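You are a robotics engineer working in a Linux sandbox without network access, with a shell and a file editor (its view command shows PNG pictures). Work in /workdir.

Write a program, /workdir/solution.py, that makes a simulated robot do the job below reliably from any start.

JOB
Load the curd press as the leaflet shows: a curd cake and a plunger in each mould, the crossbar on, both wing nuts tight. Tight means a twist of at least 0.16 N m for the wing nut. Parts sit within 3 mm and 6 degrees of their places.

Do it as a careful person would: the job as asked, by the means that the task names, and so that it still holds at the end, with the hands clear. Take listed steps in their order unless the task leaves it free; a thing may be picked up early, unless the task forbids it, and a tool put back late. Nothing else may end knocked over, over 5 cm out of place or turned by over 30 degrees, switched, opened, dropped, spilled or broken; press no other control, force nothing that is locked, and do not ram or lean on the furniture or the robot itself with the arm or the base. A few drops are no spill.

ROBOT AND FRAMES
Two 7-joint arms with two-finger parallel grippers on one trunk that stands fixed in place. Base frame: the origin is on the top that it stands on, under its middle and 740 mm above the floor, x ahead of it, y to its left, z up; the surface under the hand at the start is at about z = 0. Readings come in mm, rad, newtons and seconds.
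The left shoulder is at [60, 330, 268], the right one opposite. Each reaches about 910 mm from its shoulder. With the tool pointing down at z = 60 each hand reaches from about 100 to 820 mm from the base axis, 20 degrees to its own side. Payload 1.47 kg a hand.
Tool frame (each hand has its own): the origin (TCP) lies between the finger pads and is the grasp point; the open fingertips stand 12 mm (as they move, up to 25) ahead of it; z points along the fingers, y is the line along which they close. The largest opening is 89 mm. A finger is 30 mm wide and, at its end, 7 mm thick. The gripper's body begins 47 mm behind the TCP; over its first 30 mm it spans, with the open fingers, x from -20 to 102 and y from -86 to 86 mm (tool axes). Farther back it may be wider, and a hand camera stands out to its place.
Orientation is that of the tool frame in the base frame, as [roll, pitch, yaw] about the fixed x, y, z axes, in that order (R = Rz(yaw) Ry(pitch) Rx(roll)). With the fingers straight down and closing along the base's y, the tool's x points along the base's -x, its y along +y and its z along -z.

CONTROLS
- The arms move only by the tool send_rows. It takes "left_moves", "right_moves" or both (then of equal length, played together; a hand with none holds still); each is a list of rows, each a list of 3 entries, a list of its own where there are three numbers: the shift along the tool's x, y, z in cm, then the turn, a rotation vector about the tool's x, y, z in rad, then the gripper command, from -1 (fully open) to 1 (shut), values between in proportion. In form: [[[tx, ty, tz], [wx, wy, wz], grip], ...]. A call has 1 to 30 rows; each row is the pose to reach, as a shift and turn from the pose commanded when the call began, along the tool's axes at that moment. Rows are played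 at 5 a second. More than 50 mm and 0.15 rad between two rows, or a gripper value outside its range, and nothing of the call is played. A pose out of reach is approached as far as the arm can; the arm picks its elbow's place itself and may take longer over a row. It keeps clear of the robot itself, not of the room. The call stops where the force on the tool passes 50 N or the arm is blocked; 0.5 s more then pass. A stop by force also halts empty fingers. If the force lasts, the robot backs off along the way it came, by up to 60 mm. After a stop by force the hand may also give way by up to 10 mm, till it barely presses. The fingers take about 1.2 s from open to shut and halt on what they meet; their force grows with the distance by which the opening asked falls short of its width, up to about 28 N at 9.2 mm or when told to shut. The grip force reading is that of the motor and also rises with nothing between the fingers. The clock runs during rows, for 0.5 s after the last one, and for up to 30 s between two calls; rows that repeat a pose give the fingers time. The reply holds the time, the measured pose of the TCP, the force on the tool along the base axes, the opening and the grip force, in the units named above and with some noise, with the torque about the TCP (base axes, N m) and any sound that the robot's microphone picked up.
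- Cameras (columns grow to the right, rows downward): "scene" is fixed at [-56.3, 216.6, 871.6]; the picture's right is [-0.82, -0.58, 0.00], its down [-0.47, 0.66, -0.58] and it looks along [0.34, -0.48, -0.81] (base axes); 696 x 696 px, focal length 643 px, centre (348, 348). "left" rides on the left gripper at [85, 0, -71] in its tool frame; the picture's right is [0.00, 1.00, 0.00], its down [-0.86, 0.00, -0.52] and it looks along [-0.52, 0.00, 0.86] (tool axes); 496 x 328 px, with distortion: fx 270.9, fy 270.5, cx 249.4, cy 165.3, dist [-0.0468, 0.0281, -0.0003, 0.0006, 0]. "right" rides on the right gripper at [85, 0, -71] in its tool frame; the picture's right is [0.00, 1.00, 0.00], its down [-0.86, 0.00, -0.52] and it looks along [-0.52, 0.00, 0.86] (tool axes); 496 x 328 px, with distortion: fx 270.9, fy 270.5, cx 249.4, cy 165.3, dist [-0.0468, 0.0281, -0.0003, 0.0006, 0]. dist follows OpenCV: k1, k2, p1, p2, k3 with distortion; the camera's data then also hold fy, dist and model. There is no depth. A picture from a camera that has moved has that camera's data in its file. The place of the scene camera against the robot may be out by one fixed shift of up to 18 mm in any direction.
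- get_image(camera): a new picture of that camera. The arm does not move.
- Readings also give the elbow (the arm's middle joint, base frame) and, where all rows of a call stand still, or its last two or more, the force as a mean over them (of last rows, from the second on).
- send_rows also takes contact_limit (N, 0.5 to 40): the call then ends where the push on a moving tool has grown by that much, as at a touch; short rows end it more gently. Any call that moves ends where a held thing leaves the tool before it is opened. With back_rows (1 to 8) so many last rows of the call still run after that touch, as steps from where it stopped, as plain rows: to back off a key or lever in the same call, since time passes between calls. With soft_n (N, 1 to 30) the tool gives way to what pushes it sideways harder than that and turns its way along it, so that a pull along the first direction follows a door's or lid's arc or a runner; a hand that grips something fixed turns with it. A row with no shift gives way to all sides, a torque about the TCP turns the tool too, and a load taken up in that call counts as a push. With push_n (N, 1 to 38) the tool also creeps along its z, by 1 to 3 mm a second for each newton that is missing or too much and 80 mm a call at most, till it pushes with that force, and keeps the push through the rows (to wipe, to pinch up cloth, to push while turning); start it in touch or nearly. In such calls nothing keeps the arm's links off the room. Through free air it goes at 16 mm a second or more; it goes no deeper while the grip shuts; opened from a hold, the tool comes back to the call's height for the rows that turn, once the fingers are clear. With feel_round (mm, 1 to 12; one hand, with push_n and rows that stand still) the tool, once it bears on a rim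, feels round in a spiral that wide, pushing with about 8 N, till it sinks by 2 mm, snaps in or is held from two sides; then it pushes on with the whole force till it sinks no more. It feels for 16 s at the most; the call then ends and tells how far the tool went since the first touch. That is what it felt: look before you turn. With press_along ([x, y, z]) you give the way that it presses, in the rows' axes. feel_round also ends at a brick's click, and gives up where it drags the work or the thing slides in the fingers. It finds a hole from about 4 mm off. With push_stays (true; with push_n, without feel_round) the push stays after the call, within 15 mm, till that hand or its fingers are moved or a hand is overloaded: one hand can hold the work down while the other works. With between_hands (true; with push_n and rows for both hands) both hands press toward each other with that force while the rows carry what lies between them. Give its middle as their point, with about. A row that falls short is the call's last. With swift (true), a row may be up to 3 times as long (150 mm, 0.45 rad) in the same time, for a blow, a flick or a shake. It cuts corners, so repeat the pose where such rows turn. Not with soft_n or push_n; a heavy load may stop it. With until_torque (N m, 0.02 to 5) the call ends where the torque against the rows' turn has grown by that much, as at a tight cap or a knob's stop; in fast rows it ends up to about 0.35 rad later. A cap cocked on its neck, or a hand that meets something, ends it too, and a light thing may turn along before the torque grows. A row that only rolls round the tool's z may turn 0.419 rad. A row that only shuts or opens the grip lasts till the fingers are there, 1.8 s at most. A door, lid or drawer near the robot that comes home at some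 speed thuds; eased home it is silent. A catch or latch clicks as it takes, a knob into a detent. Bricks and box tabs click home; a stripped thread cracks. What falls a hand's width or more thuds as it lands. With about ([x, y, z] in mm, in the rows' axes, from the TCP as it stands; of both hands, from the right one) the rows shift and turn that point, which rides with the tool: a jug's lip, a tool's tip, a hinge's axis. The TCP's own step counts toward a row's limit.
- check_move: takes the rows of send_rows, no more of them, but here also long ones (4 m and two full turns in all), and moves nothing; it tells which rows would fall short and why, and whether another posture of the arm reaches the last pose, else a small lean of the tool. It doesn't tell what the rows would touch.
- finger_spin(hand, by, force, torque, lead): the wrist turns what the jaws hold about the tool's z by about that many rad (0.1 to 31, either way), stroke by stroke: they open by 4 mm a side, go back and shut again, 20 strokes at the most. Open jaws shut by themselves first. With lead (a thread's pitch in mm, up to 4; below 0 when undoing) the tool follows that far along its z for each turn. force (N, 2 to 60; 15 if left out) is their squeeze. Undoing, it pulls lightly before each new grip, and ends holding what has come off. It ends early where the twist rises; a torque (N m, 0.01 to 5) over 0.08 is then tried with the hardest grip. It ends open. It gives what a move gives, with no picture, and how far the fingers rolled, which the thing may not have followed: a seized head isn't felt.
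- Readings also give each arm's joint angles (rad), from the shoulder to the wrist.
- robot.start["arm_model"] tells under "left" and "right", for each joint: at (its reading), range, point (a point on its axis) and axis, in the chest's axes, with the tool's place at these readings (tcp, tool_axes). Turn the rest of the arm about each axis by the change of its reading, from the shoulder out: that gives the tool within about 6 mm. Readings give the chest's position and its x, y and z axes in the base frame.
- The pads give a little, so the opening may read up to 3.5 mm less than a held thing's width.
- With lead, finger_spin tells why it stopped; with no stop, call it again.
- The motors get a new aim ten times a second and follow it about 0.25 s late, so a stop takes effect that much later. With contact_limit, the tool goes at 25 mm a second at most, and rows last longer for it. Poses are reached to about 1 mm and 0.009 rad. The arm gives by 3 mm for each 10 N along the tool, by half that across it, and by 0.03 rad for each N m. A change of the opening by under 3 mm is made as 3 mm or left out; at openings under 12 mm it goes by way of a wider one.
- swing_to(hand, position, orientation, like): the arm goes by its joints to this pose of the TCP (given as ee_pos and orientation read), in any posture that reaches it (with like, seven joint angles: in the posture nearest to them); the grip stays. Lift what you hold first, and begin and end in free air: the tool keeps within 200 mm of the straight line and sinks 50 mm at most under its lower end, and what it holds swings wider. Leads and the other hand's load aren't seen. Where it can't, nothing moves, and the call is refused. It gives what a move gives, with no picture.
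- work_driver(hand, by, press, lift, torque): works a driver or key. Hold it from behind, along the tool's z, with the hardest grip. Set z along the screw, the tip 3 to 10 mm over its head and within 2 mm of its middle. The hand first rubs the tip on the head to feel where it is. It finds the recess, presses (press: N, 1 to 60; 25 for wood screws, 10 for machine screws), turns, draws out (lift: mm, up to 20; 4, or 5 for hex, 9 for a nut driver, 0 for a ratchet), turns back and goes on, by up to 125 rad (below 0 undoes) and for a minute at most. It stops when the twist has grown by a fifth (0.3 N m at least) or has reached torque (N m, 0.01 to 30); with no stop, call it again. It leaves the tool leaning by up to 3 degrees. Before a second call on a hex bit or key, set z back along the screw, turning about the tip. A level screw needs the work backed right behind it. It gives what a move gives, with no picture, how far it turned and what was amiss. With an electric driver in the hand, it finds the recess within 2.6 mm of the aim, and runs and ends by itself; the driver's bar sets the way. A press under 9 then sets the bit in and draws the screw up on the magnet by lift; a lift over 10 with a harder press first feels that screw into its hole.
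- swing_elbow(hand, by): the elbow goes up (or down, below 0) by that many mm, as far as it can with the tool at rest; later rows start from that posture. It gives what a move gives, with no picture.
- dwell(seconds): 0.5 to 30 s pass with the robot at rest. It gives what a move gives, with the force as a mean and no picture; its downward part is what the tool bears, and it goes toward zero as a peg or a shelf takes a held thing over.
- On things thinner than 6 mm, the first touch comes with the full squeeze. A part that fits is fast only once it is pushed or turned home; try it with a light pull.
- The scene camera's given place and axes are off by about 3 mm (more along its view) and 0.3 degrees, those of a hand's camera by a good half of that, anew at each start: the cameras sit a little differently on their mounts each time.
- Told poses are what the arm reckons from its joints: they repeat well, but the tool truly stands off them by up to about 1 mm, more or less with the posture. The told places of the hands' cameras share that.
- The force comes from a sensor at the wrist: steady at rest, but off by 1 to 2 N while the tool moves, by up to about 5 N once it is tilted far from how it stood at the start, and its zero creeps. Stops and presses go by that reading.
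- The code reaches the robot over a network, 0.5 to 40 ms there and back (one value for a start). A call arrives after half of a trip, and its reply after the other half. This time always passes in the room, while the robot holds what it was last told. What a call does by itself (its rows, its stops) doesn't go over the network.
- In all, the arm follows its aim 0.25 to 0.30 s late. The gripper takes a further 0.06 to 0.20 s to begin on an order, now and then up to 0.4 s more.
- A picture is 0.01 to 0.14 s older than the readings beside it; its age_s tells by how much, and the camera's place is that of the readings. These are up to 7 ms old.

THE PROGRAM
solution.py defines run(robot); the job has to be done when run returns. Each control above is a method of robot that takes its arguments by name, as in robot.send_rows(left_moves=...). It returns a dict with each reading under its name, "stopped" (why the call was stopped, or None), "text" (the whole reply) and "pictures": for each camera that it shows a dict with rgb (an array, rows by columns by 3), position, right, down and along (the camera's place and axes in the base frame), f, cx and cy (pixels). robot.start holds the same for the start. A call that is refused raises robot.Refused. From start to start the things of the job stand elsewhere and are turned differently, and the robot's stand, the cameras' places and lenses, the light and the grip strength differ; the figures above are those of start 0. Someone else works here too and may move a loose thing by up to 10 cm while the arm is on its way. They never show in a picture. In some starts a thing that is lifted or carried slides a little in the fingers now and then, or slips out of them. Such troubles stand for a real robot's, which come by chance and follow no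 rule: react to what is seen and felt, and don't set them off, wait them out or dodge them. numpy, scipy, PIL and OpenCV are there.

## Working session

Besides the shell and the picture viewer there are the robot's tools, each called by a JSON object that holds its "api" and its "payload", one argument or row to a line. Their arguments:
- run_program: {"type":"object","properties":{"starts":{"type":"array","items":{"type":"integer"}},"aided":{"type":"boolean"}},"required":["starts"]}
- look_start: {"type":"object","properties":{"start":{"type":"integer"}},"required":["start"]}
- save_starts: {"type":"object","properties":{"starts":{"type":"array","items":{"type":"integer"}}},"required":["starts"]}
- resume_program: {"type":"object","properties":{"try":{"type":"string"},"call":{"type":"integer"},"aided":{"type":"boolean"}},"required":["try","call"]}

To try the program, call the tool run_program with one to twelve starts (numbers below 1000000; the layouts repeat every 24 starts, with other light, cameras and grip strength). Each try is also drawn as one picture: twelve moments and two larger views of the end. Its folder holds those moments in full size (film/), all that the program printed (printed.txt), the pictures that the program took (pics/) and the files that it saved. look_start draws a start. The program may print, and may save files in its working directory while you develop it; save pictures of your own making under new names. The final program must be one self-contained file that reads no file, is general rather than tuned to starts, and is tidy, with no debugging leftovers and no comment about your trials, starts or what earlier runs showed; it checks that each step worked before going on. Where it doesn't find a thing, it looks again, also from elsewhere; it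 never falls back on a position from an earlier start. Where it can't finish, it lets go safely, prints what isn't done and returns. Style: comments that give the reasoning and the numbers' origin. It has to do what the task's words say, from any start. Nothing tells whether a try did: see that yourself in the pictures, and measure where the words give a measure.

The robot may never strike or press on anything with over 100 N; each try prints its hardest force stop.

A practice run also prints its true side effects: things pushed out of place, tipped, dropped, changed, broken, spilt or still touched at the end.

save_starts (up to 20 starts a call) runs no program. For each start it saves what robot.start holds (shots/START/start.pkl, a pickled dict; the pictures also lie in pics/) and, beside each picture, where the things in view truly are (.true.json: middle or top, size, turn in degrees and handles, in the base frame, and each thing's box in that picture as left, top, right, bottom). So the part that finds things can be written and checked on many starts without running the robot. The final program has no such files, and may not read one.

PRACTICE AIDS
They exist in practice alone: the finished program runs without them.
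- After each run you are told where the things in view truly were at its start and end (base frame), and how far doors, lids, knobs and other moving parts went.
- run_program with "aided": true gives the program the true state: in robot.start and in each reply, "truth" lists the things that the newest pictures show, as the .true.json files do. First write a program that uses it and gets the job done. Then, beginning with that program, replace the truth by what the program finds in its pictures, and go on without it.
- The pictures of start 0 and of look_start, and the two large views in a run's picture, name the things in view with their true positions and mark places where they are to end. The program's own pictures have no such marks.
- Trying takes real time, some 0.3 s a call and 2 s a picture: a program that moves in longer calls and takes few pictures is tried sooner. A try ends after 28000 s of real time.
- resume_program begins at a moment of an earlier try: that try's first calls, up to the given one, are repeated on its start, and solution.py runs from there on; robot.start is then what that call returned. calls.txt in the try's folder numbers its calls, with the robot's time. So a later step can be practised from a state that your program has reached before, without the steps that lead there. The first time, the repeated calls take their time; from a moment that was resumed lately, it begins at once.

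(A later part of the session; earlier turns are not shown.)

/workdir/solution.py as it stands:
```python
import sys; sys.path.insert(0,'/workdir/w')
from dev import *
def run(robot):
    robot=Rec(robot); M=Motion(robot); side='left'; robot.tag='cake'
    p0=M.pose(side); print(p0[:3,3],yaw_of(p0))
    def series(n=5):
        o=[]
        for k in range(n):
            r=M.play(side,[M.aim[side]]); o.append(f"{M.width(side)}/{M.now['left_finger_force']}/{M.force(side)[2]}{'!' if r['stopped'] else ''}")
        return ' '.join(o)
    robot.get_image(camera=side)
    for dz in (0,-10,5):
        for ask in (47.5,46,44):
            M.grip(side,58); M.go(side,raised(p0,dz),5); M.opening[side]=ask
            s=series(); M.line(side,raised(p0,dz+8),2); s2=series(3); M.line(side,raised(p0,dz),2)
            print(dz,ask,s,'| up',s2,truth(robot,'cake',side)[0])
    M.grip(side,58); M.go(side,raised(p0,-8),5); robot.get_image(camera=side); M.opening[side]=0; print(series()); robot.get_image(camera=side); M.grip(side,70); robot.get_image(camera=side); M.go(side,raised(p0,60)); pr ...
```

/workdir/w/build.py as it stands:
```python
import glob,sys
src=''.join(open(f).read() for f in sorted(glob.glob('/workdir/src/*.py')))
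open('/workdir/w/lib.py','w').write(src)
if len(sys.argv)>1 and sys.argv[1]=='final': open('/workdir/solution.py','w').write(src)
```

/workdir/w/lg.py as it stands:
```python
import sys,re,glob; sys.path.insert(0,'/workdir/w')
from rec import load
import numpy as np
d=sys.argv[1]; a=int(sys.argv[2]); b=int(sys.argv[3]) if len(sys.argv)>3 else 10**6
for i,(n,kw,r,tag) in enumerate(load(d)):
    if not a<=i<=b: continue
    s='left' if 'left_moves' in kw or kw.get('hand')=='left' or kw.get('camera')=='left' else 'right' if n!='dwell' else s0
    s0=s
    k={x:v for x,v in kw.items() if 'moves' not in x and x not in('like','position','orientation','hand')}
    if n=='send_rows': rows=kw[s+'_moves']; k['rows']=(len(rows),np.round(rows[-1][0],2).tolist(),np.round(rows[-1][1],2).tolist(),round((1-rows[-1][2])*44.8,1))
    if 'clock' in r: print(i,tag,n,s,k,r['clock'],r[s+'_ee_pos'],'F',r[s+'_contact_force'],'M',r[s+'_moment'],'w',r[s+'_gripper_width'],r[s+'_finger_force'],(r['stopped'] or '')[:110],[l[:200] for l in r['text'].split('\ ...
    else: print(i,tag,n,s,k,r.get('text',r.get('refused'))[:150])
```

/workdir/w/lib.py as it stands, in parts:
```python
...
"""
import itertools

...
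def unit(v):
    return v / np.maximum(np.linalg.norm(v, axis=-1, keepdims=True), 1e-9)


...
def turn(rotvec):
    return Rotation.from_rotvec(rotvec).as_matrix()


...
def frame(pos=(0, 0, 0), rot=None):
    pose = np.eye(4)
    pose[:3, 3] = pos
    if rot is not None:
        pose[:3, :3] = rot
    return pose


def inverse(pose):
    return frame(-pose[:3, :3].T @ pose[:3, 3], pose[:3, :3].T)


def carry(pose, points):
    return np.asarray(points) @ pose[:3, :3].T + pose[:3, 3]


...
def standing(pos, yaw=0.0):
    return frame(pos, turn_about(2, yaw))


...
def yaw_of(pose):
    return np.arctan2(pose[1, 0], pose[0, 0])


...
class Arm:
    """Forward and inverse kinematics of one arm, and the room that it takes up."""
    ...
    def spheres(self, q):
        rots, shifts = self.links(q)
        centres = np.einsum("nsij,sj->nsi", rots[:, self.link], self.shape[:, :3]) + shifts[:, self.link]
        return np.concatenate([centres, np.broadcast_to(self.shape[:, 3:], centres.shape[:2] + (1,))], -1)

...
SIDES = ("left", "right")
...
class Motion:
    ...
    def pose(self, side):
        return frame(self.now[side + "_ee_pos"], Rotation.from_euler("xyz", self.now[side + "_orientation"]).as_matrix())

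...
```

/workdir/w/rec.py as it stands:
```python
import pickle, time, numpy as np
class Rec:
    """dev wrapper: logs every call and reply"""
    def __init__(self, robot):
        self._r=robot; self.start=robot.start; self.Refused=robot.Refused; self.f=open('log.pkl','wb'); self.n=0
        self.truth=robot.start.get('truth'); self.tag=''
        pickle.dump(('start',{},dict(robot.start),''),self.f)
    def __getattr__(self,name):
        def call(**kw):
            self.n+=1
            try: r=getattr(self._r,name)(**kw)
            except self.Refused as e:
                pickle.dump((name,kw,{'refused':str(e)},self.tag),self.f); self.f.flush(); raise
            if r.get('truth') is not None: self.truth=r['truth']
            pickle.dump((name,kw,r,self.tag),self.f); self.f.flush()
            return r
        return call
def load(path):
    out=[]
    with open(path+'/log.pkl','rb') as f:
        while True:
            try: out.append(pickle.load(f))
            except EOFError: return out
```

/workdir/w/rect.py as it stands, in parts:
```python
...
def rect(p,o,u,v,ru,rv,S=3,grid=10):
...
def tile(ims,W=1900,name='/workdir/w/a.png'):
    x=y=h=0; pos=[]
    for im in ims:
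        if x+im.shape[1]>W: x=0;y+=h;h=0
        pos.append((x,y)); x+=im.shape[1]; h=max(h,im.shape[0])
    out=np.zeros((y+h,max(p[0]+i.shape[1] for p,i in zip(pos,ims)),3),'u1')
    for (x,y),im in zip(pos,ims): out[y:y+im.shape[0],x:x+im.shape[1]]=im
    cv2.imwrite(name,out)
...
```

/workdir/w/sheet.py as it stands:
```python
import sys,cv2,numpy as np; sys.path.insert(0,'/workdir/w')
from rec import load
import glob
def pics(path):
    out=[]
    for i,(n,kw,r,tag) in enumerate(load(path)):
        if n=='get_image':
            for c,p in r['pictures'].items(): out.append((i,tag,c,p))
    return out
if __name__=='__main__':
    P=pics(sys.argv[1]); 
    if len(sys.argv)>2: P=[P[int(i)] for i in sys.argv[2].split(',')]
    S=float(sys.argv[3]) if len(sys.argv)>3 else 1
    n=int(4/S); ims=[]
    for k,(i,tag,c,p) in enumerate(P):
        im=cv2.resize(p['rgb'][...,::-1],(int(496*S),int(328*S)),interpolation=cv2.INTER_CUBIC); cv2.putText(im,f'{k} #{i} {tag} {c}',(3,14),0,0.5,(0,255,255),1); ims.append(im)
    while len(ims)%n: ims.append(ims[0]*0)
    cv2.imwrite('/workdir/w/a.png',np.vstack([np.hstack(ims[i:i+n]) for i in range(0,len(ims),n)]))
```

```bash
cd /workdir; python3 w/lg.py runs/025_start1 80 | cut -c1-250; sed -i 's/for dz in (0,-10,5):/for dz in ():/' solution.py
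```

```text
80 cake send_rows left {'rows': (1, [0.0, 0.0, 0.0], [0.0, 0.0, 0.0], 58.0)} 162.3 [332.4, -84.8, 49.3] F [-0.4, 0.1, -0.1] M [0.0, -0.06, 0.01] w 57.3 0.0  
81 cake send_rows left {'rows': (3, [-0.0, -0.0, -1.5], [0.0, 0.0, -0.0], 58.0)} 163.5 [332.0, -84.7, 64.2] F [-0.1, 0.0, -0.1] M [0.0, -0.01, 0.0] w 57.3 0.1  
82 cake send_rows left {'rows': (1, [0.0, 0.0, 0.0], [0.0, 0.0, 0.0], 47.5)} 164.4 [332.1, -84.8, 64.5] F [-0.3, -0.2, 0.4] M [0.04, -0.01, 0.0] w 46.4 7.9  
83 cake send_rows left {'rows': (1, [0.0, 0.0, 0.0], [0.0, 0.0, 0.0], 47.5)} 165.2 [332.1, -84.8, 64.5] F [0.1, -0.1, -0.2] M [0.02, 0.01, -0.01] w 47.7 1.5 stopped in row 1 (left hand): the held thing left the tool; the commanded pose is now the mea
84 cake send_rows left {'rows': (1, [0.0, 0.0, 0.0], [0.0, 0.0, 0.0], 47.5)} 166.0 [332.1, -84.8, 64.5] F [-0.1, -0.1, -0.3] M [0.02, -0.02, 0.0] w 47.7 1.0  
85 cake send_rows left {'rows': (1, [0.0, 0.0, 0.0], [0.0, 0.0, 0.0], 47.5)} 166.7 [332.1, -84.8, 64.5] F [-0.1, 0.0, -0.5] M [0.01, -0.03, -0.01] w 47.7 0.9  
86 cake send_rows left {'rows': (1, [0.0, 0.0, 0.0], [0.0, 0.0, 0.0], 47.5)} 167.4 [332.1, -84.8, 64.5] F [-0.1, 0.1, -0.2] M [0.0, -0.03, -0.02] w 47.7 0.3  
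87 cake send_rows left {'rows': (5, [0.01, 0.03, -0.8], [0.0, 0.0, -0.0], 47.5)} 169.0 [332.2, -84.2, 72.0] F [0.0, 0.0, -0.9] M [0.0, 0.0, 0.0] w 47.7 1.2  
88 cake send_rows left {'rows': (1, [0.0, 0.0, 0.0], [0.0, 0.0, 0.0], 47.5)} 169.7 [332.2, -84.3, 72.2] F [0.2, 0.0, 0.3] M [-0.01, 0.01, 0.0] w 47.2 0.2  
89 cake send_rows left {'rows': (1, [0.0, 0.0, 0.0], [0.0, 0.0, 0.0], 47.5)} 170.5 [332.3, -84.3, 72.3] F [0.1, 0.0, 0.3] M [-0.02, -0.01, 0.0] w 47.2 0.4  
90 cake send_rows left {'rows': (1, [0.0, 0.0, 0.0], [0.0, 0.0, 0.0], 47.5)} 171.2 [332.3, -84.3, 72.3] F [0.1, -0.1, 0.3] M [0.0, 0.0, 0.0] w 47.2 0.2  
91 cake send_rows left {'rows': (5, [0.0, 0.0, 0.8], [-0.0, 0.0, 0.0], 47.5)} 173.4 [332.9, -85.1, 67.3] F [-0.6, 0.5, 5.5] M [0.11, 0.03, 0.0] w 47.7 4.1  
92 cake get_image left {'camera': 'left'} taken
93 cake send_rows left {'rows': (1, [0.0, 0.0, 0.0], [0.0, 0.0, 0.0], 58.0)} 175.5 [333.2, -86.2, 68.9] F [-0.1, 0.2, -0.1] M [-0.03, -0.03, 0.0] w 57.6 0.2  
94 cake send_rows left {'rows': (1, [0.04, 0.21, 0.44], [-0.01, 0.0, -0.01], 58.0)} 176.3 [331.3, -83.1, 60.8] F [-0.1, -0.6, 0.1] M [0.0, -0.08, -0.01] w 57.9 0.2  
```

{"api": "resume_program", "payload": {
  "try": "012_start1",
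  "call": 71,
  "aided": true
}}

```text
start 1: the program ran to its end; ended at 102 s after 14 calls; force stops 0; side effects: curd cake1 broken; picture: runs/026_start1/film.png
truly, at the start (base frame, mm): curd press base middle [225.0, -255.0, 75.0], turned -90.0 degrees; slotted curd mould middle [218.0, -450.0, 41.0], turned 0.0 degrees; curd cake middle [332.0, -84.0, 31.0], turned 167.0 degrees; wooden plunger middle [218.0, -548.0, 36.0], turned 0.0 degrees; slotted curd mould middle [321.0, -429.0, 41.0], turned -97.0 degrees; curd cake middle [295.0, 68.0, 31.0], turned 48.0 degrees; wooden plunger middle [312.0, -548.0, 36.0], turned 0.0 degrees; press crossbar middle [157.0, 17.0, 27.0], turned -89.0 degrees; wing nut middle [221.0, 74.0, 21.0], turned -122.0 degrees; wing nut middle [218.0, -13.0, 21.0], turned -89.0 degrees; curd press leaflet middle [516.0, -255.0, 133.0], turned -92.0 degrees; cream dairy board middle [233.0, 19.0, 9.0], turned -179.0 degrees; red painted board middle [265.0, -500.0, 5.0], turned 0.0 degrees
truly, at the end (base frame, mm): curd press base middle [225.0, -255.0, 75.0], turned -90.0 degrees; slotted curd mould middle [225.0, -298.0, 57.0], turned 120.0 degrees; curd cake middle [332.0, -85.0, 31.0], turned 167.0 degrees; wooden plunger middle [218.0, -548.0, 36.0], turned 0.0 degrees; slotted curd mould middle [224.0, -212.0, 57.0], turned -36.0 degrees; curd cake middle [295.0, 68.0, 31.0], turned 48.0 degrees; wooden plunger middle [312.0, -548.0, 36.0], turned 0.0 degrees; press crossbar middle [157.0, 17.0, 27.0], turned -89.0 degrees; wing nut middle [221.0, 74.0, 21.0], turned -122.0 degrees; wing nut middle [218.0, -13.0, 21.0], turned -89.0 degrees; cream dairy board middle [233.0, 19.0, 9.0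], turned -179.0 degrees; curd press leaflet middle [516.0, -255.0, 133.0], turned -92.0 degrees; red painted board middle [265.0, -500.0, 5.0], turned 0.0 degrees
[331.9 -84.6  59.5] -2.618
33.9/22.3/2.8 29.1/23.2/3.2 26.4/25.5/4.7 24.8/21.6/5.8 23.7/23.8/5.3
[{'name': 'curd cake', 'centre': [332.0, -85.0, 31.0], 'size': [50.0, 50.0, 42.0], 'yaw': 167.0, 'tilt': 0, 'foot_top_z': [10.0, 52.0]}, {'name': 'curd cake', 'centre': [295.0, 68.0, 31.0], 'size': [50.0, 50.0, 42.0], 'yaw': 48.0, 'tilt': 0, 'foot_top_z': [10.0, 52.0]}]
```

```bash
cd /workdir; python3 w/sheet.py runs/026_start1
```

```text
(no output)
```

View /workdir/w/a.png

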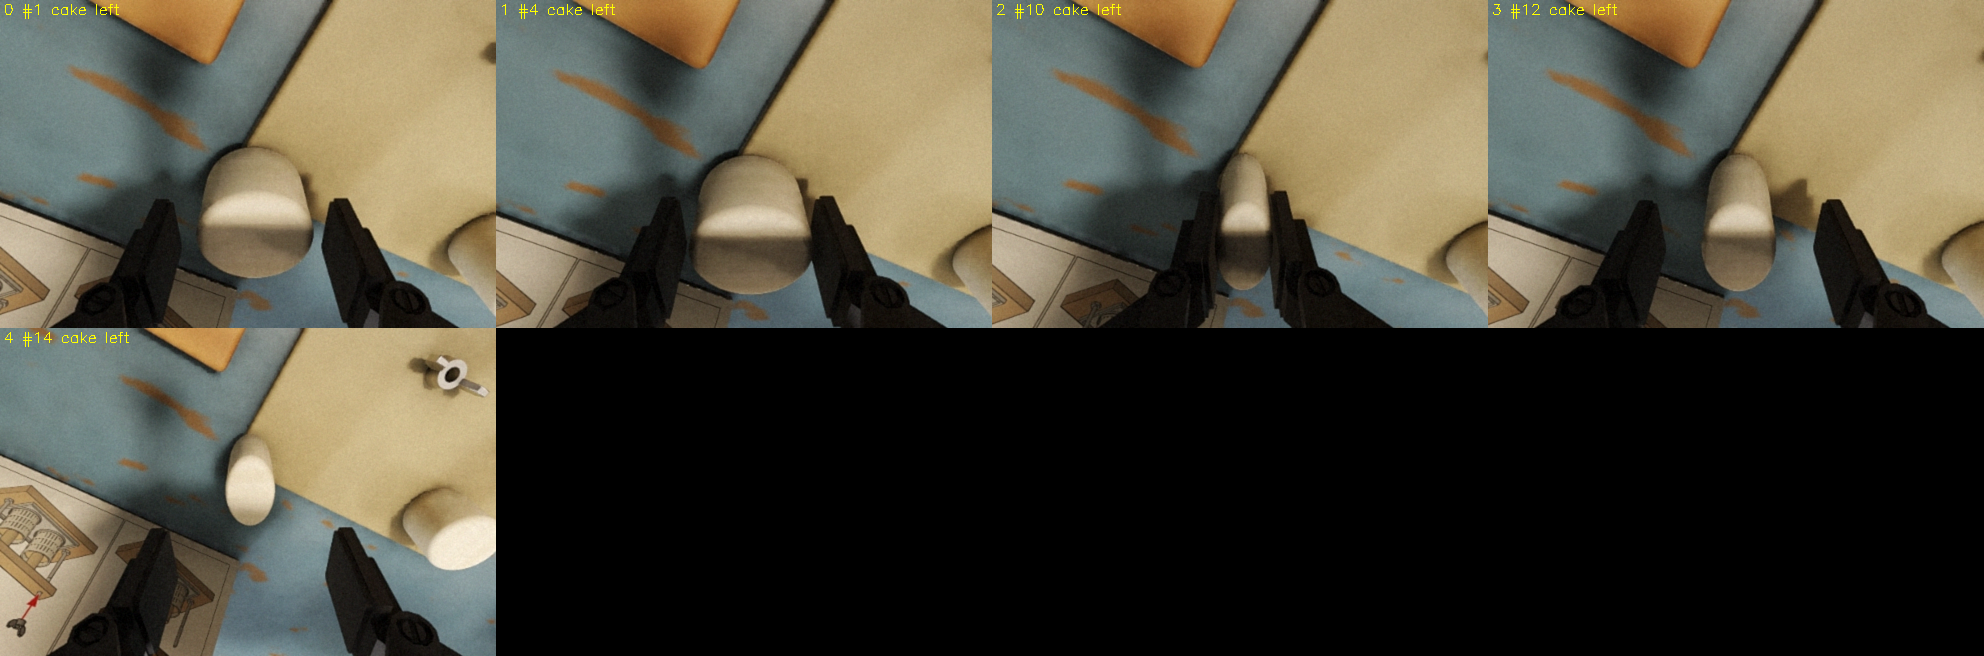

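```bash
cd /workdir/w; cat > t2.py <<'E'
from rect import *
def crop(p,x0,y0,w,h,s): return cv2.resize(p['rgb'][y0:y0+h,x0:x0+w,::-1],None,fx=s,fy=s,interpolation=cv2.INTER_CUBIC)
A=[p[3] for p in pics('/workdir/runs/020_start1')]; B=[p[3] for p in pics('/workdir/runs/015_start1')]; C=[p[3] for p in pics('/workdir/runs/009_start7')]
X,Y,Z=np.eye(3)
ims=[crop(A[4],185,140,130,120,4),rect(A[4],np.array([225,-155,175.]),A[4]['right'],-Z,(-26,26),(-8,40),10,5),crop(A[1],370,185,126,100,4.5),
 crop(B[4],30,30,330,270,2.4),crop(B[14],180,120,140,170,3.5),crop(B[9],170,130,160,170,3.5)]
tile(ims)
E
python3 t2.py
```

```text
(no output)
```

View /workdir/w/a.png

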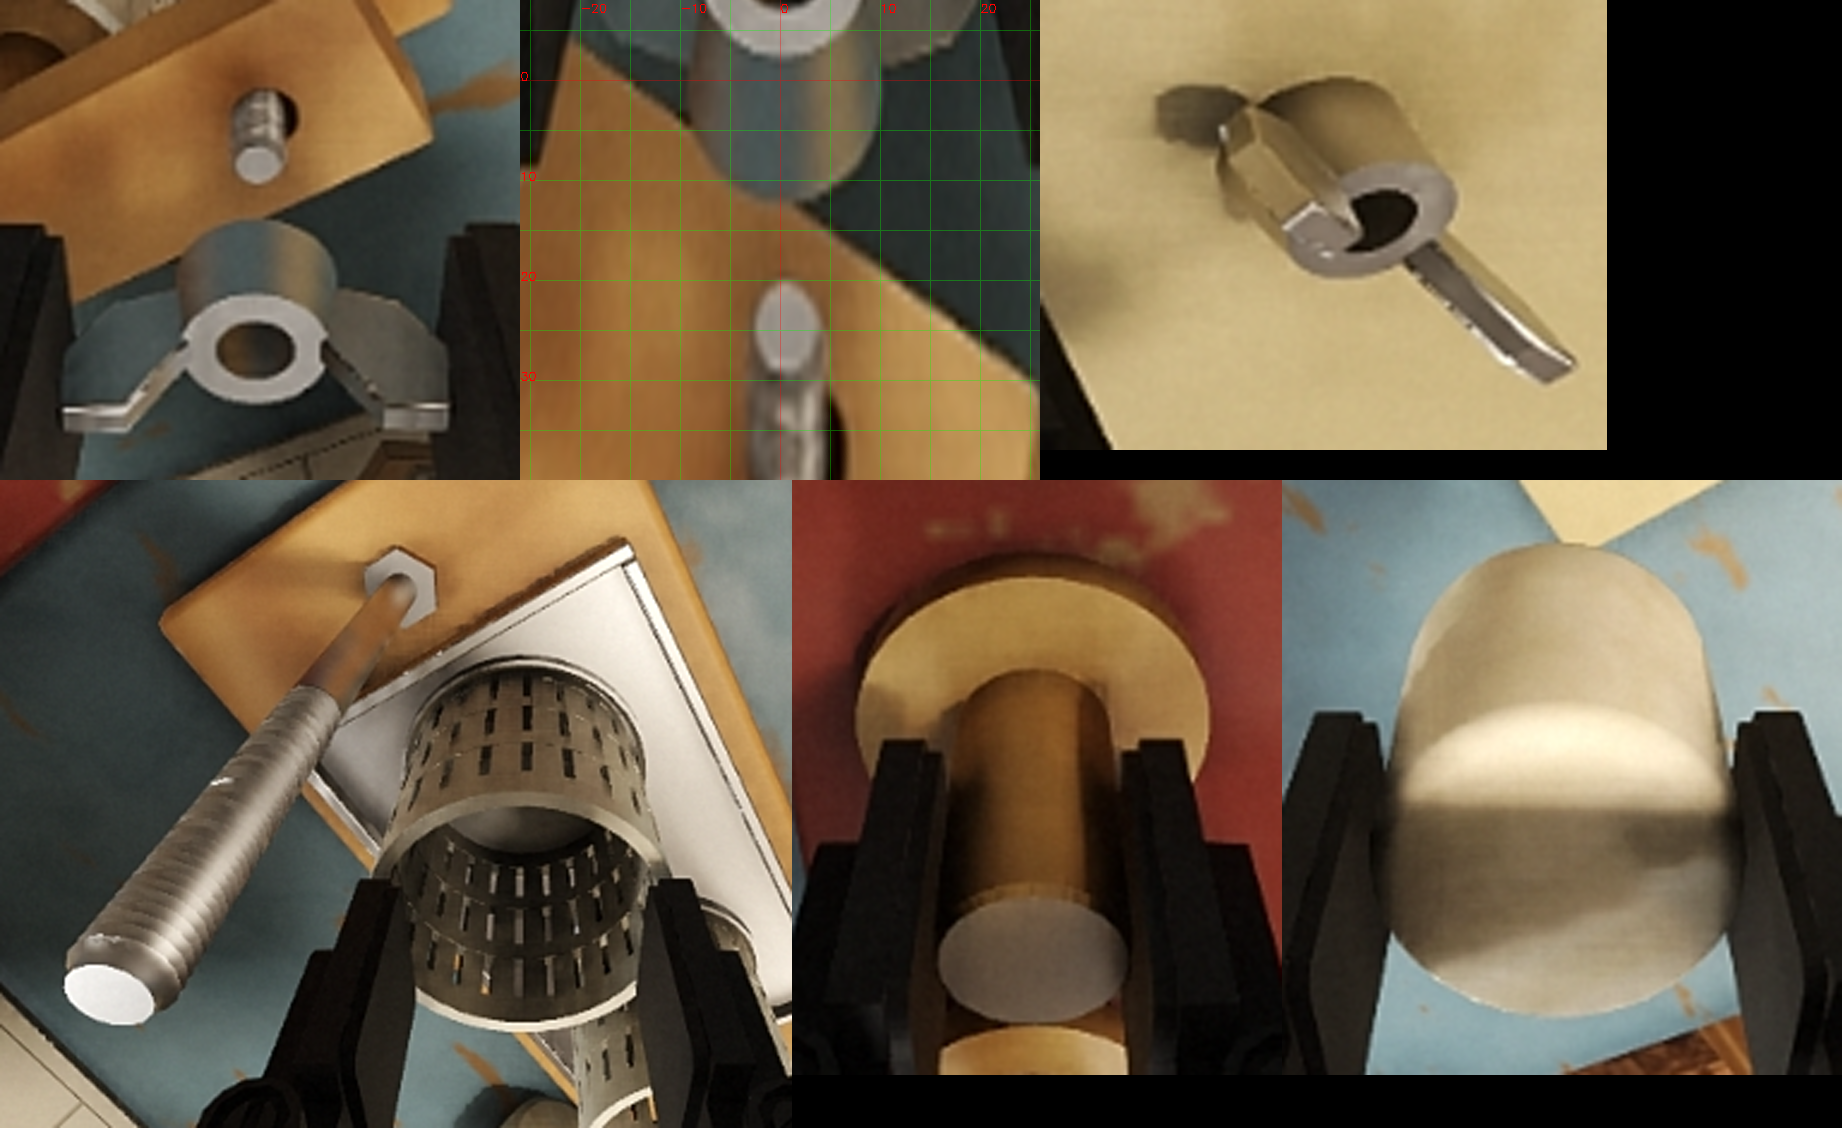

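```bash
cd /workdir; cat > src/c_things.py <<'E'


# ---------------------------------------------------------------- the things and the hand as shapes

class Solid:
    """A block, rod or tube that stands upright in pose, for gaps and lines of sight."""

    def __init__(self, pose, half_x, half_y, bottom, top, is_round=False, bore=0):
        self.back = inverse(pose @ frame((0, 0, (bottom + top) / 2)))
        self.half, self.is_round, self.bore = np.array([half_x, half_y, (top - bottom) / 2]), is_round, bore

    def distance(self, points):
        local = carry(self.back, points)
        out = abs(local) - self.half
        if self.is_round:
            radius = np.hypot(local[..., 0], local[..., 1])
            wall = np.maximum(radius - self.half[0], self.bore - radius if self.bore else -np.inf)
            out = np.stack([wall, out[..., 2]], -1)
        return np.linalg.norm(np.maximum(out, 0), axis=-1) + np.minimum(out.max(-1), 0)

    def hides(self, points, eye):
        """Whether it lies between each point and the eye. It is shrunk so that it just clears its own edges."""
        shrink = 0.15 - np.minimum(self.distance(points), 0)[:, None]
        half, start = self.half - shrink, carry(self.back, points)
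        ray = carry(self.back, eye) - start + 1e-9
        cuts = (np.stack([-half, half]) - start) / ray
        enter, leave = np.maximum(cuts.min(0).max(1), 0), np.minimum(cuts.max(0).min(1), 1)
        if self.is_round:
            square = (ray[:, :2] ** 2).sum(1)
            nearest = -(start * ray)[:, :2].sum(1) / square
            miss = ((start + nearest[:, None] * ray)[:, :2] ** 2).sum(1)
            chord = np.sqrt(np.maximum(half[:, 0] ** 2 - miss, 0) / square)
            enter, leave = np.maximum(enter, nearest - chord), np.minimum(leave, nearest + chord)
            widest = miss + square * np.maximum((enter - nearest) ** 2, (leave - nearest) ** 2)
            leave = np.where(widest < (self.bore + 0.15) ** 2, 0, leave)
        return enter < leave


def block(half_x, half_y, bottom, top, x=0):
    return x, (half_x, half_y, bottom, top)


def rod(radius, bottom, top, x=0, bore=0):
    return x, (radius, radius, bottom, top, True, bore)


def ring(radius, z, x=0, weight=1.0):
    """An edge is a function that gives its corners as seen from the eye, and a weight for how sharp it is."""
    angle = np.linspace(0, 2 * np.pi, 73)
    return path(np.c_[x + radius * np.cos(angle), radius * np.sin(angle), np.full(73, z)], weight)


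def path(corners, weight=1.0):
    return (lambda eye: np.array(corners, float)), weight


def oblong(half_x, half_y, z, weight=1.0):
    return path([(half_x * i, half_y * j, z) for i, j in ((1, 1), (-1, 1), (-1, -1), (1, -1), (1, 1))], weight)


def flanks(low, high, x=0, weight=1.0):
    """The two lines where a rod or cone, given by (radius, z) at its ends, turns away from the eye."""
    def corners(eye, side):
        slope = (high[0] - low[0]) / (high[1] - low[1])
        reach = (low[0] + slope * (eye[2] - low[1])) / np.hypot(eye[0] - x, eye[1])
        angle = np.arctan2(eye[1], eye[0] - x) + side * np.arccos(np.clip(reach, -1, 1))
        return np.array([(x + r * np.cos(angle), r * np.sin(angle), z) for r, z in (low, high)])
    return [(functools.partial(corners, side=side), weight) for side in (1, -1)]


TRAY_TOP, SEAT_X, POST_X, POST_TOP = 26, 43, 100, 150
HEIGHT = {"mould": 62, "cake": 42, "plunger": 52, "bar": 18, "nut": 21}
WING = np.array([(9, 0, 3), (16, 0, 7), (21, 0, 14), (21, 0, 21), (14.5, 0, 21), (7.5, 0, 11)])

# Each thing in its own frame (the middle of its foot, z up), as measured in the hand cameras' pictures.
SOLIDS = {
    "press": [block(125, 60, 0, 22), block(86, 51, 22, TRAY_TOP), rod(4, 22, POST_TOP, POST_X), rod(4, 22, POST_TOP, -POST_X)],
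    "mould": [rod(30, 0, 62, bore=27)],
    "cake": [rod(25, 0, 42)],
    "plunger": [rod(26, 0, 8), rod(11, 8, 52)],
    "bar": [block(120, 16, 0, 18)],
    "nut": [rod(9.5, 0, 11), block(5, 1.6, 8, 21, 16), block(5, 1.6, 8, 21, -16)]}
EDGES = {
    "press": [oblong(124.5, 59.5, 21.5), oblong(124.5, 59.5, 0.5), oblong(86, 51, 32),
              ring(32, 27, SEAT_X), ring(32, 27, -SEAT_X), ring(3, POST_TOP, POST_X), ring(3, POST_TOP, -POST_X),
              *flanks((4, 28), (4, 149), POST_X), *flanks((4, 28), (4, 149), -POST_X)],
    "mould": [ring(30, 62), ring(27, 62), ring(30, 0), *flanks((30, 0), (30, 62))],
    "cake": [ring(24, 41), ring(24, 1), *flanks((25, 3), (25, 39))],
    "plunger": [ring(26, 8), ring(26, 0), ring(10.5, 52), ring(11, 8), *flanks((11, 8), (11, 51))],
    "bar": [oblong(120, 16, 18), oblong(120, 16, 0), ring(5, 18, POST_X), ring(5, 18, -POST_X)],
    "nut": [ring(4.2, 11), ring(8, 11), ring(9.5, 0), *flanks((9.5, 0), (8, 11)),
            *[path(WING * (end, 1, 1) + (0, face, 0)) for end in (1, -1) for face in (1.6, -1.6)]]}


class Thing:
    def __init__(self, kind, pose):
        self.kind, self.pose = kind, pose

    def solids(self):
        return [Solid(self.pose @ frame((x, 0, 0)), *shape) for x, shape in SOLIDS[self.kind]]

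    def outline(self, eye, spacing):
        """Points along its edges, as far as it doesn't hide them itself: places and directions (own frame), weights."""
        own_eye, found = carry(inverse(self.pose), eye), []
        for index, (corners, weight) in enumerate(EDGES[self.kind]):
            corners = corners(own_eye)
            steps = np.diff(corners, axis=0)
            ends = np.cumsum(np.linalg.norm(steps, axis=1))
            count = max(int(ends[-1] / spacing), 2 * min(len(steps), 6))
            along = (np.arange(count) + 0.5) * ends[-1] / count
            piece = np.searchsorted(ends, along)
            ways = unit(steps[piece])
            found.append(np.c_[corners[piece + 1] - (ends[piece] - along)[:, None] * ways, ways, np.full(count, weight), np.full(count, index)])
        found = np.vstack(found)
        return found[~hidden(carry(self.pose, found[:, :3]), eye, self.solids())]


def hidden(points, eye, solids):
    return np.any([np.zeros(len(points), bool)] + [solid.hides(points, eye) for solid in solids], 0)


def solids_of(things):
    return [solid for thing in things for solid in thing.solids()]


def fingertip(opening):
    """How far the fingertips stand ahead of the TCP: they swing on 50 mm links, from 12 (open) to 25."""
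    return np.sqrt(50 ** 2 - ((opening - 22) / 2) ** 2) - 25


def skin(xs, ys, zs):
    """Points on a box's faces, 8 mm apart at most."""
    axes = [np.linspace(a, b, int((b - a) / 8) + 2) for a, b in (xs, ys, zs)]
    points = np.stack(np.meshgrid(*axes), -1).reshape(-1, 3)
    return points[((points == points.min(0)) | (points == points.max(0))).any(1)]


def finger_parts(opening):
    """The fingers' tips, shanks and links in tool axes, as measured in pictures of the hand."""
    half, tip = opening / 2, fingertip(opening)
    knuckle = np.array([0, np.interp(opening, (0, 56, 89), (46, 70, 79)), np.interp(opening, (0, 56, 89), (-40, -52, -66))])
    parts = [skin((-15, 15), (half, half + 7), (tip - 10, tip)), skin((-15, 15), (half, half + 12), (tip - 45, tip - 10)),
             np.vstack([skin((-10, 10), (-7, 7), (-7, 7)) + centre for centre in np.linspace([0, half + 8, tip - 44], knuckle, 4)])]
    return parts + [part * (1, -1, 1) for part in parts]


# The rest of the hand: palm, body, the box on its back, the camera and its bracket.
HAND_SKIN = np.vstack([skin((-22, 31), (-51, 51), (-55, -47)), skin((-31, 36), (-50, 50), (-100, -80)),
                       skin((-57, -32), (-16, 16), (-100, -80)), np.linspace((38, 0, -113), (80, 0, -87), 8),
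                       skin((-13, 13), (-12, 12), (-13, 13)) @ turn([0, -0.54, 0]).T + (92, 0, -81)])


def least_gap(points, poses, obstacles):
    """The least gap between points that ride through the poses and the obstacles."""
    points = np.concatenate([carry(pose, points) for pose in poses])
    return min([solid.distance(points).min() for solid in obstacles], default=np.inf)


def hand_gap(poses, opening, obstacles):
    return least_gap(np.vstack([HAND_SKIN, *finger_parts(opening)]), poses, obstacles)
E
sed -i 's/^import itertools/import functools\nimport itertools/' src/a_head.py
cat > src/d_sight.py <<'E'


# ---------------------------------------------------------------- measuring things in pictures

class Picture:
    """One picture of a hand camera. mount corrects the camera's told place and is shared by all its pictures."""

    def __init__(self, data, mount, tool, opening, spheres):
        self.data, self.mount, self.tool = data, mount, tool
        self.told = frame(data["position"], Rotation.from_matrix(np.c_[data["right"], data["down"], data["along"]]).as_matrix())
        self.colour = cv2.GaussianBlur(np.asarray(data["rgb"], np.float32), (0, 0), 0.6)
        # Slopes as a share of the local brightness, so that an edge counts the same in light and in shade.
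        level = cv2.GaussianBlur(self.colour.mean(2), (0, 0), 3)[..., None] + 25
        self.slope = [cv2.Scharr(self.colour, cv2.CV_32F, *order, scale=1 / 32) / level for order in ((1, 0), (0, 1))]
        self.clear = self.mask(opening, spheres)

    @property
    def camera(self):
        return self.told @ frame(self.mount[:3], turn(self.mount[3:]))

    @property
    def eye(self):
        return self.camera[:3, 3]

    def project(self, points, camera=None):
        local = carry(inverse(self.camera if camera is None else camera), points)
        flat = np.clip(local[..., :2] / np.maximum(local[..., 2:], 1), -3, 3)
        square = (flat ** 2).sum(-1, keepdims=True)
        k1, k2, p1, p2, _ = self.data["dist"]
        bent = flat * (1 + k1 * square + k2 * square ** 2 + 2 * (flat @ (p2, p1))[..., None]) + square * (p2, p1)
        return bent * (self.data["f"], self.data["fy"]) + (self.data["cx"], self.data["cy"])

    def mask(self, opening, spheres):
        """1 where the picture shows the room, 0 on the fingers, the arms and the picture's border."""
        clear = np.ones(self.colour.shape[:2], np.uint8)
        for part in finger_parts(opening):
            cv2.fillConvexPoly(clear, cv2.convexHull(np.int32(self.project(carry(self.tool, part)))), 0)
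        for *centre, radius in spheres:
            way = centre - self.eye
            if way @ self.camera[:3, 2] > 0.5 * np.linalg.norm(way) > 0.6 * radius:
                across = unit(np.cross(way, self.camera[:3, 0]))
                rim = centre + radius * (turn(np.outer(np.arange(12) * np.pi / 6, unit(way))) @ across)
                cv2.fillConvexPoly(clear, cv2.convexHull(np.int32(self.project(rim))), 0)
        return np.float32(cv2.erode(clear, np.ones((7, 7), np.uint8), borderValue=0))

    def shows(self, points):
        return sample(self.clear, self.project(points)[None])[0] > 0.99


def sample(image, pixels):
    return cv2.remap(image, np.float32(pixels), None, cv2.INTER_LINEAR)


def nudged(pose, by):
    return pose @ frame(by[:3], turn(by[3:]))


FAINT_EDGE = 0.03     # a slope per pixel, as a share of the brightness, that stands well out of the grain
PROFILE_STEP = 0.5    # pixels


class Trace:
    """A thing's outline laid on one picture, with the strength of edges to either side of each of its points."""

    def __init__(self, thing, picture, others, reach):
        self.picture, eye = picture, picture.eye
        scale = np.linalg.norm(thing.pose[:3, 3] - eye) / picture.data["f"]
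        outline = thing.outline(eye, 3 * scale)
        points = carry(thing.pose, outline[:, :3])
        seen = picture.shows(points) & ~hidden(points, eye, others)
        self.share = seen.mean()
        outline, points = outline[seen], points[seen]
        self.points, self.weight, self.index = outline[:, :3], outline[:, 6], outline[:, 7]
        if not len(points):
            return
        self.pixels = picture.project(points)
        way = unit(picture.project(carry(thing.pose, outline[:, :3] + 0.1 * outline[:, 3:6])) - self.pixels)
        self.normal = way[:, ::-1] * (1, -1)
        self.offsets = np.arange(-int(reach / scale) - 4, int(reach / scale) + 4.1, PROFILE_STEP)
        spots = self.pixels[:, None] + self.offsets[:, None] * self.normal[:, None]
        slope = np.stack([sum(sample(image, spots + k * way[:, None]) for k in (-1, 0, 1)) / 3 for image in picture.slope], -1)
        across, along = (np.sqrt((np.einsum("nscd,nd->nsc", slope, v) ** 2).mean(-1)) for v in (self.normal, way))
        # Only a peak of the slope that runs with the outline is an edge; a parabola gives its place.
        before, after = np.roll(across, 1, 1), np.roll(across, -1, 1)
        peak = (across > before) & (across >= after) & (sample(picture.clear, spots) > 0.99)
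        peak[:, [0, -1]] = False
        self.strength = peak * np.tanh(np.maximum(across - 1.5 * along, 0) / FAINT_EDGE) ** 2
        self.steepness = across
        self.place = self.offsets + PROFILE_STEP * peak * (after - before) / (2 * (2 * across - before - after) + 1e-9)

    def shift(self, pose, mount_by=np.zeros(6)):
        """How far each point moves along its normal with the thing at pose."""
        pixels = self.picture.project(carry(pose, self.points), nudged(self.picture.camera, mount_by))
        return ((pixels - self.pixels) * self.normal).sum(1)

    def support(self, shifts, blur):
        """For rows of shifts, the weighted sum of edge strength that the outline then lies on."""
        kernel = np.exp(-0.5 * ((self.offsets[:, None] - self.offsets) / blur) ** 2)
        spread = np.tanh(1.5 * self.strength @ kernel)
        column = np.clip(np.rint((shifts - self.offsets[0]) / PROFILE_STEP), 0, len(self.offsets) - 1).astype(int)
        return spread[np.arange(len(self.points)), column] @ self.weight

    def match(self, shift, blur):
        """The offset to the likeliest edge for each point, and the trust in it."""
        off = self.place - shift[:, None]
        trust = self.strength * np.exp(-0.5 * (off / blur) ** 2)
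        best = (trust * np.sqrt(self.steepness)).argmax(1)[:, None]
        return np.take_along_axis(off, best, 1)[:, 0], np.take_along_axis(trust, best, 1)[:, 0]


def measure(thing, pictures, spread, others=(), mount_spread=None):
    """Moves thing.pose to where its outline lies on the pictures' edges, and returns the share of it that does.

    spread is how far off the pose may be (shifts, then turns, about its own axes). With mount_spread the
    camera's mount is corrected as well; that takes pictures from several sides.
    """
    spread = np.r_[spread, np.zeros(6) if mount_spread is None else mount_spread]
    size = max(abs(x) + max(shape[:4]) for x, shape in SOLIDS[thing.kind])
    random, first, found, share = np.random.default_rng(0), thing.pose, np.zeros(12), 0
    for reach in (2 * max(spread[:3]) + size * max(spread[3:6]), 1.5):
        traces = [trace for trace in (Trace(thing, p, others, reach) for p in pictures) if len(trace.points) > 8]
        if not traces:
            return 0
        # The unknowns count in units of their spread, so their prior is the unit matrix.
        slopes = [np.transpose([trace.shift(nudged(thing.pose, by[:6]), by[6:]) for by in np.diag(spread) / 100]) * 100
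                  for trace in traces]
        step = np.zeros(12)
        for width in (1, 0.4, 0.16) if reach != 1.5 else ():
            tries = step + width * random.normal(size=(600, 12)) * (np.arange(12) < 6) * (np.arange(600) > 0)[:, None]
            scores = sum(trace.support(tries @ slope.T, 0.7 + 0.3 * width * np.sqrt((slope[:, :6] ** 2).sum(1).mean()))
                         for trace, slope in zip(traces, slopes))
            step = tries[(scores / (scores.max() + 1e-9) - 0.005 * (tries ** 2).sum(1)).argmax()]
        slope, weight = np.vstack(slopes), np.concatenate([trace.weight for trace in traces])
        for blur in (2, 1.5, 1.2, 1, 0.8, 0.8):
            off, trust = np.hstack([trace.match(s @ step, blur) for trace, s in zip(traces, slopes)])
            pull = slope.T * (trust * weight)
            step = step + np.linalg.solve(pull @ slope + np.eye(12), pull @ off - found - step)
        found, share = found + step, trust @ weight / weight.sum()
        thing.pose = nudged(first, (found * spread)[:6])
        pictures[0].mount += (step * spread)[6:]
    return share
E
python3 w/build.py
cat > w/vis.py <<'E'
import sys; sys.path.insert(0,'/workdir/w')
from lib import *
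from rec import load
from rect import tile
np.set_printoptions(precision=2,suppress=True,linewidth=200)
KIND={'base':'press','mould':'mould','cake':'cake','plunger':'plunger','crossbar':'bar','nut':'nut'}
class S: pass
def shots(path,mounts=None):
    out=[]; now={}; mounts=mounts or {s:np.zeros(6) for s in SIDES}; arms=None; known=[]
    for i,(n,kw,r,tag) in enumerate(load('/workdir/runs/'+path)):
        now.update({k:v for k,v in r.items()})
        if arms is None: arms={s:Arm(s,now) for s in SIDES}
        if n=='get_image' and kw['camera']!='scene':
            s=kw['camera']; tool=frame(now[s+'_ee_pos'],Rotation.from_euler('xyz',now[s+'_orientation']).as_matrix())
            sp=np.vstack([arms[a].spheres(now[a+'_joint angles'])[0][arms[a].link<(7 if a==s else 8)] for a in SIDES])
            p=Picture(r['pictures'][s],mounts[s],tool,now[s+'_gripper_width'],sp); p.side=s; p.call=i; p.tag=tag; p.q=np.array(now[s+'_joint angles']); p.width=now[s+'_gripper_width']
            p.truth=r.get('truth') or []; p.things=[]
            for t in p.truth:
                k=KIND.get(t['name'].split()[-1])
                if k:
                    th=Thing(k,standing(t['centre'][:2]+[t['centre'][2]-HEIGHT.get(k,150)/2 if t['tilt'] else t['foot_top_z'][0]],np.radians(t['yaw']))); th.tilt=t['tilt']; p.things.append(th)
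            out.append(p)
    return out
def draw(p,things,S=3,crop=None,others=None,maxw=620):
    im=cv2.resize(p.data['rgb'][...,::-1].copy(),None,fx=S,fy=S,interpolation=cv2.INTER_CUBIC); allp=[]
    for t in things:
        tr=Trace(t,p,solids_of([o for o in (others or things) if o is not t]),1)
        if not len(tr.points): continue
        off,trust=tr.match(np.zeros(len(tr.points)),0.8); allp.append(tr.pixels)
        for px,w in zip(tr.pixels,trust): cv2.circle(im,tuple(np.int32(((px+.5)*S-.5)*16)),16,(0,255,0) if w>.5 else (0,0,255),-1,cv2.LINE_AA,4)
    if crop and allp:
        a=np.vstack(allp); lo=np.maximum(a.min(0)-crop,0)*S; hi=(a.max(0)+crop)*S; im=im[int(lo[1]):int(hi[1]),int(lo[0]):int(hi[0])]
    if im.shape[1]>maxw: im=cv2.resize(im,None,fx=maxw/im.shape[1],fy=maxw/im.shape[1],interpolation=cv2.INTER_AREA)
    return im
E
cat > w/t3.py <<'E'
from vis import *
import time
P=shots('009_start7')
for side in SIDES:
    Q=[p for p in P if p.side==side and p.tag=='base']
    th=Thing('press',standing((187,164,0),np.radians(23))); t0=time.time()
    s=measure(th,Q,[2,2,0,0,0,.02],mount_spread=[1.5,1.5,1.5,.003,.003,.003]); print(side,len(Q),s,th.pose[:3,3],np.degrees(yaw_of(th.pose)),Q[0].mount*[1,1,1,1e3,1e3,1e3],time.time()-t0)
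tile([draw(p,[th],3,8,maxw=900) for p in Q[:2]]+[draw(P[i],[th],3,8,maxw=900) for i in (6,7)])
E
cd w; python3 t3.py
```

```text
left 6 0.6254227240167544 [187.58 164.37   0.  ] 23.377816406146533 [-0.59  1.11  1.77 -1.18  2.03  1.39] 0.22364568710327148
right 4 0.5594995505824171 [187.01 165.32   0.  ] 23.626815744376252 [-0.16 -0.05  1.55 -2.76 -2.59 -0.84] 0.14556407928466797
```

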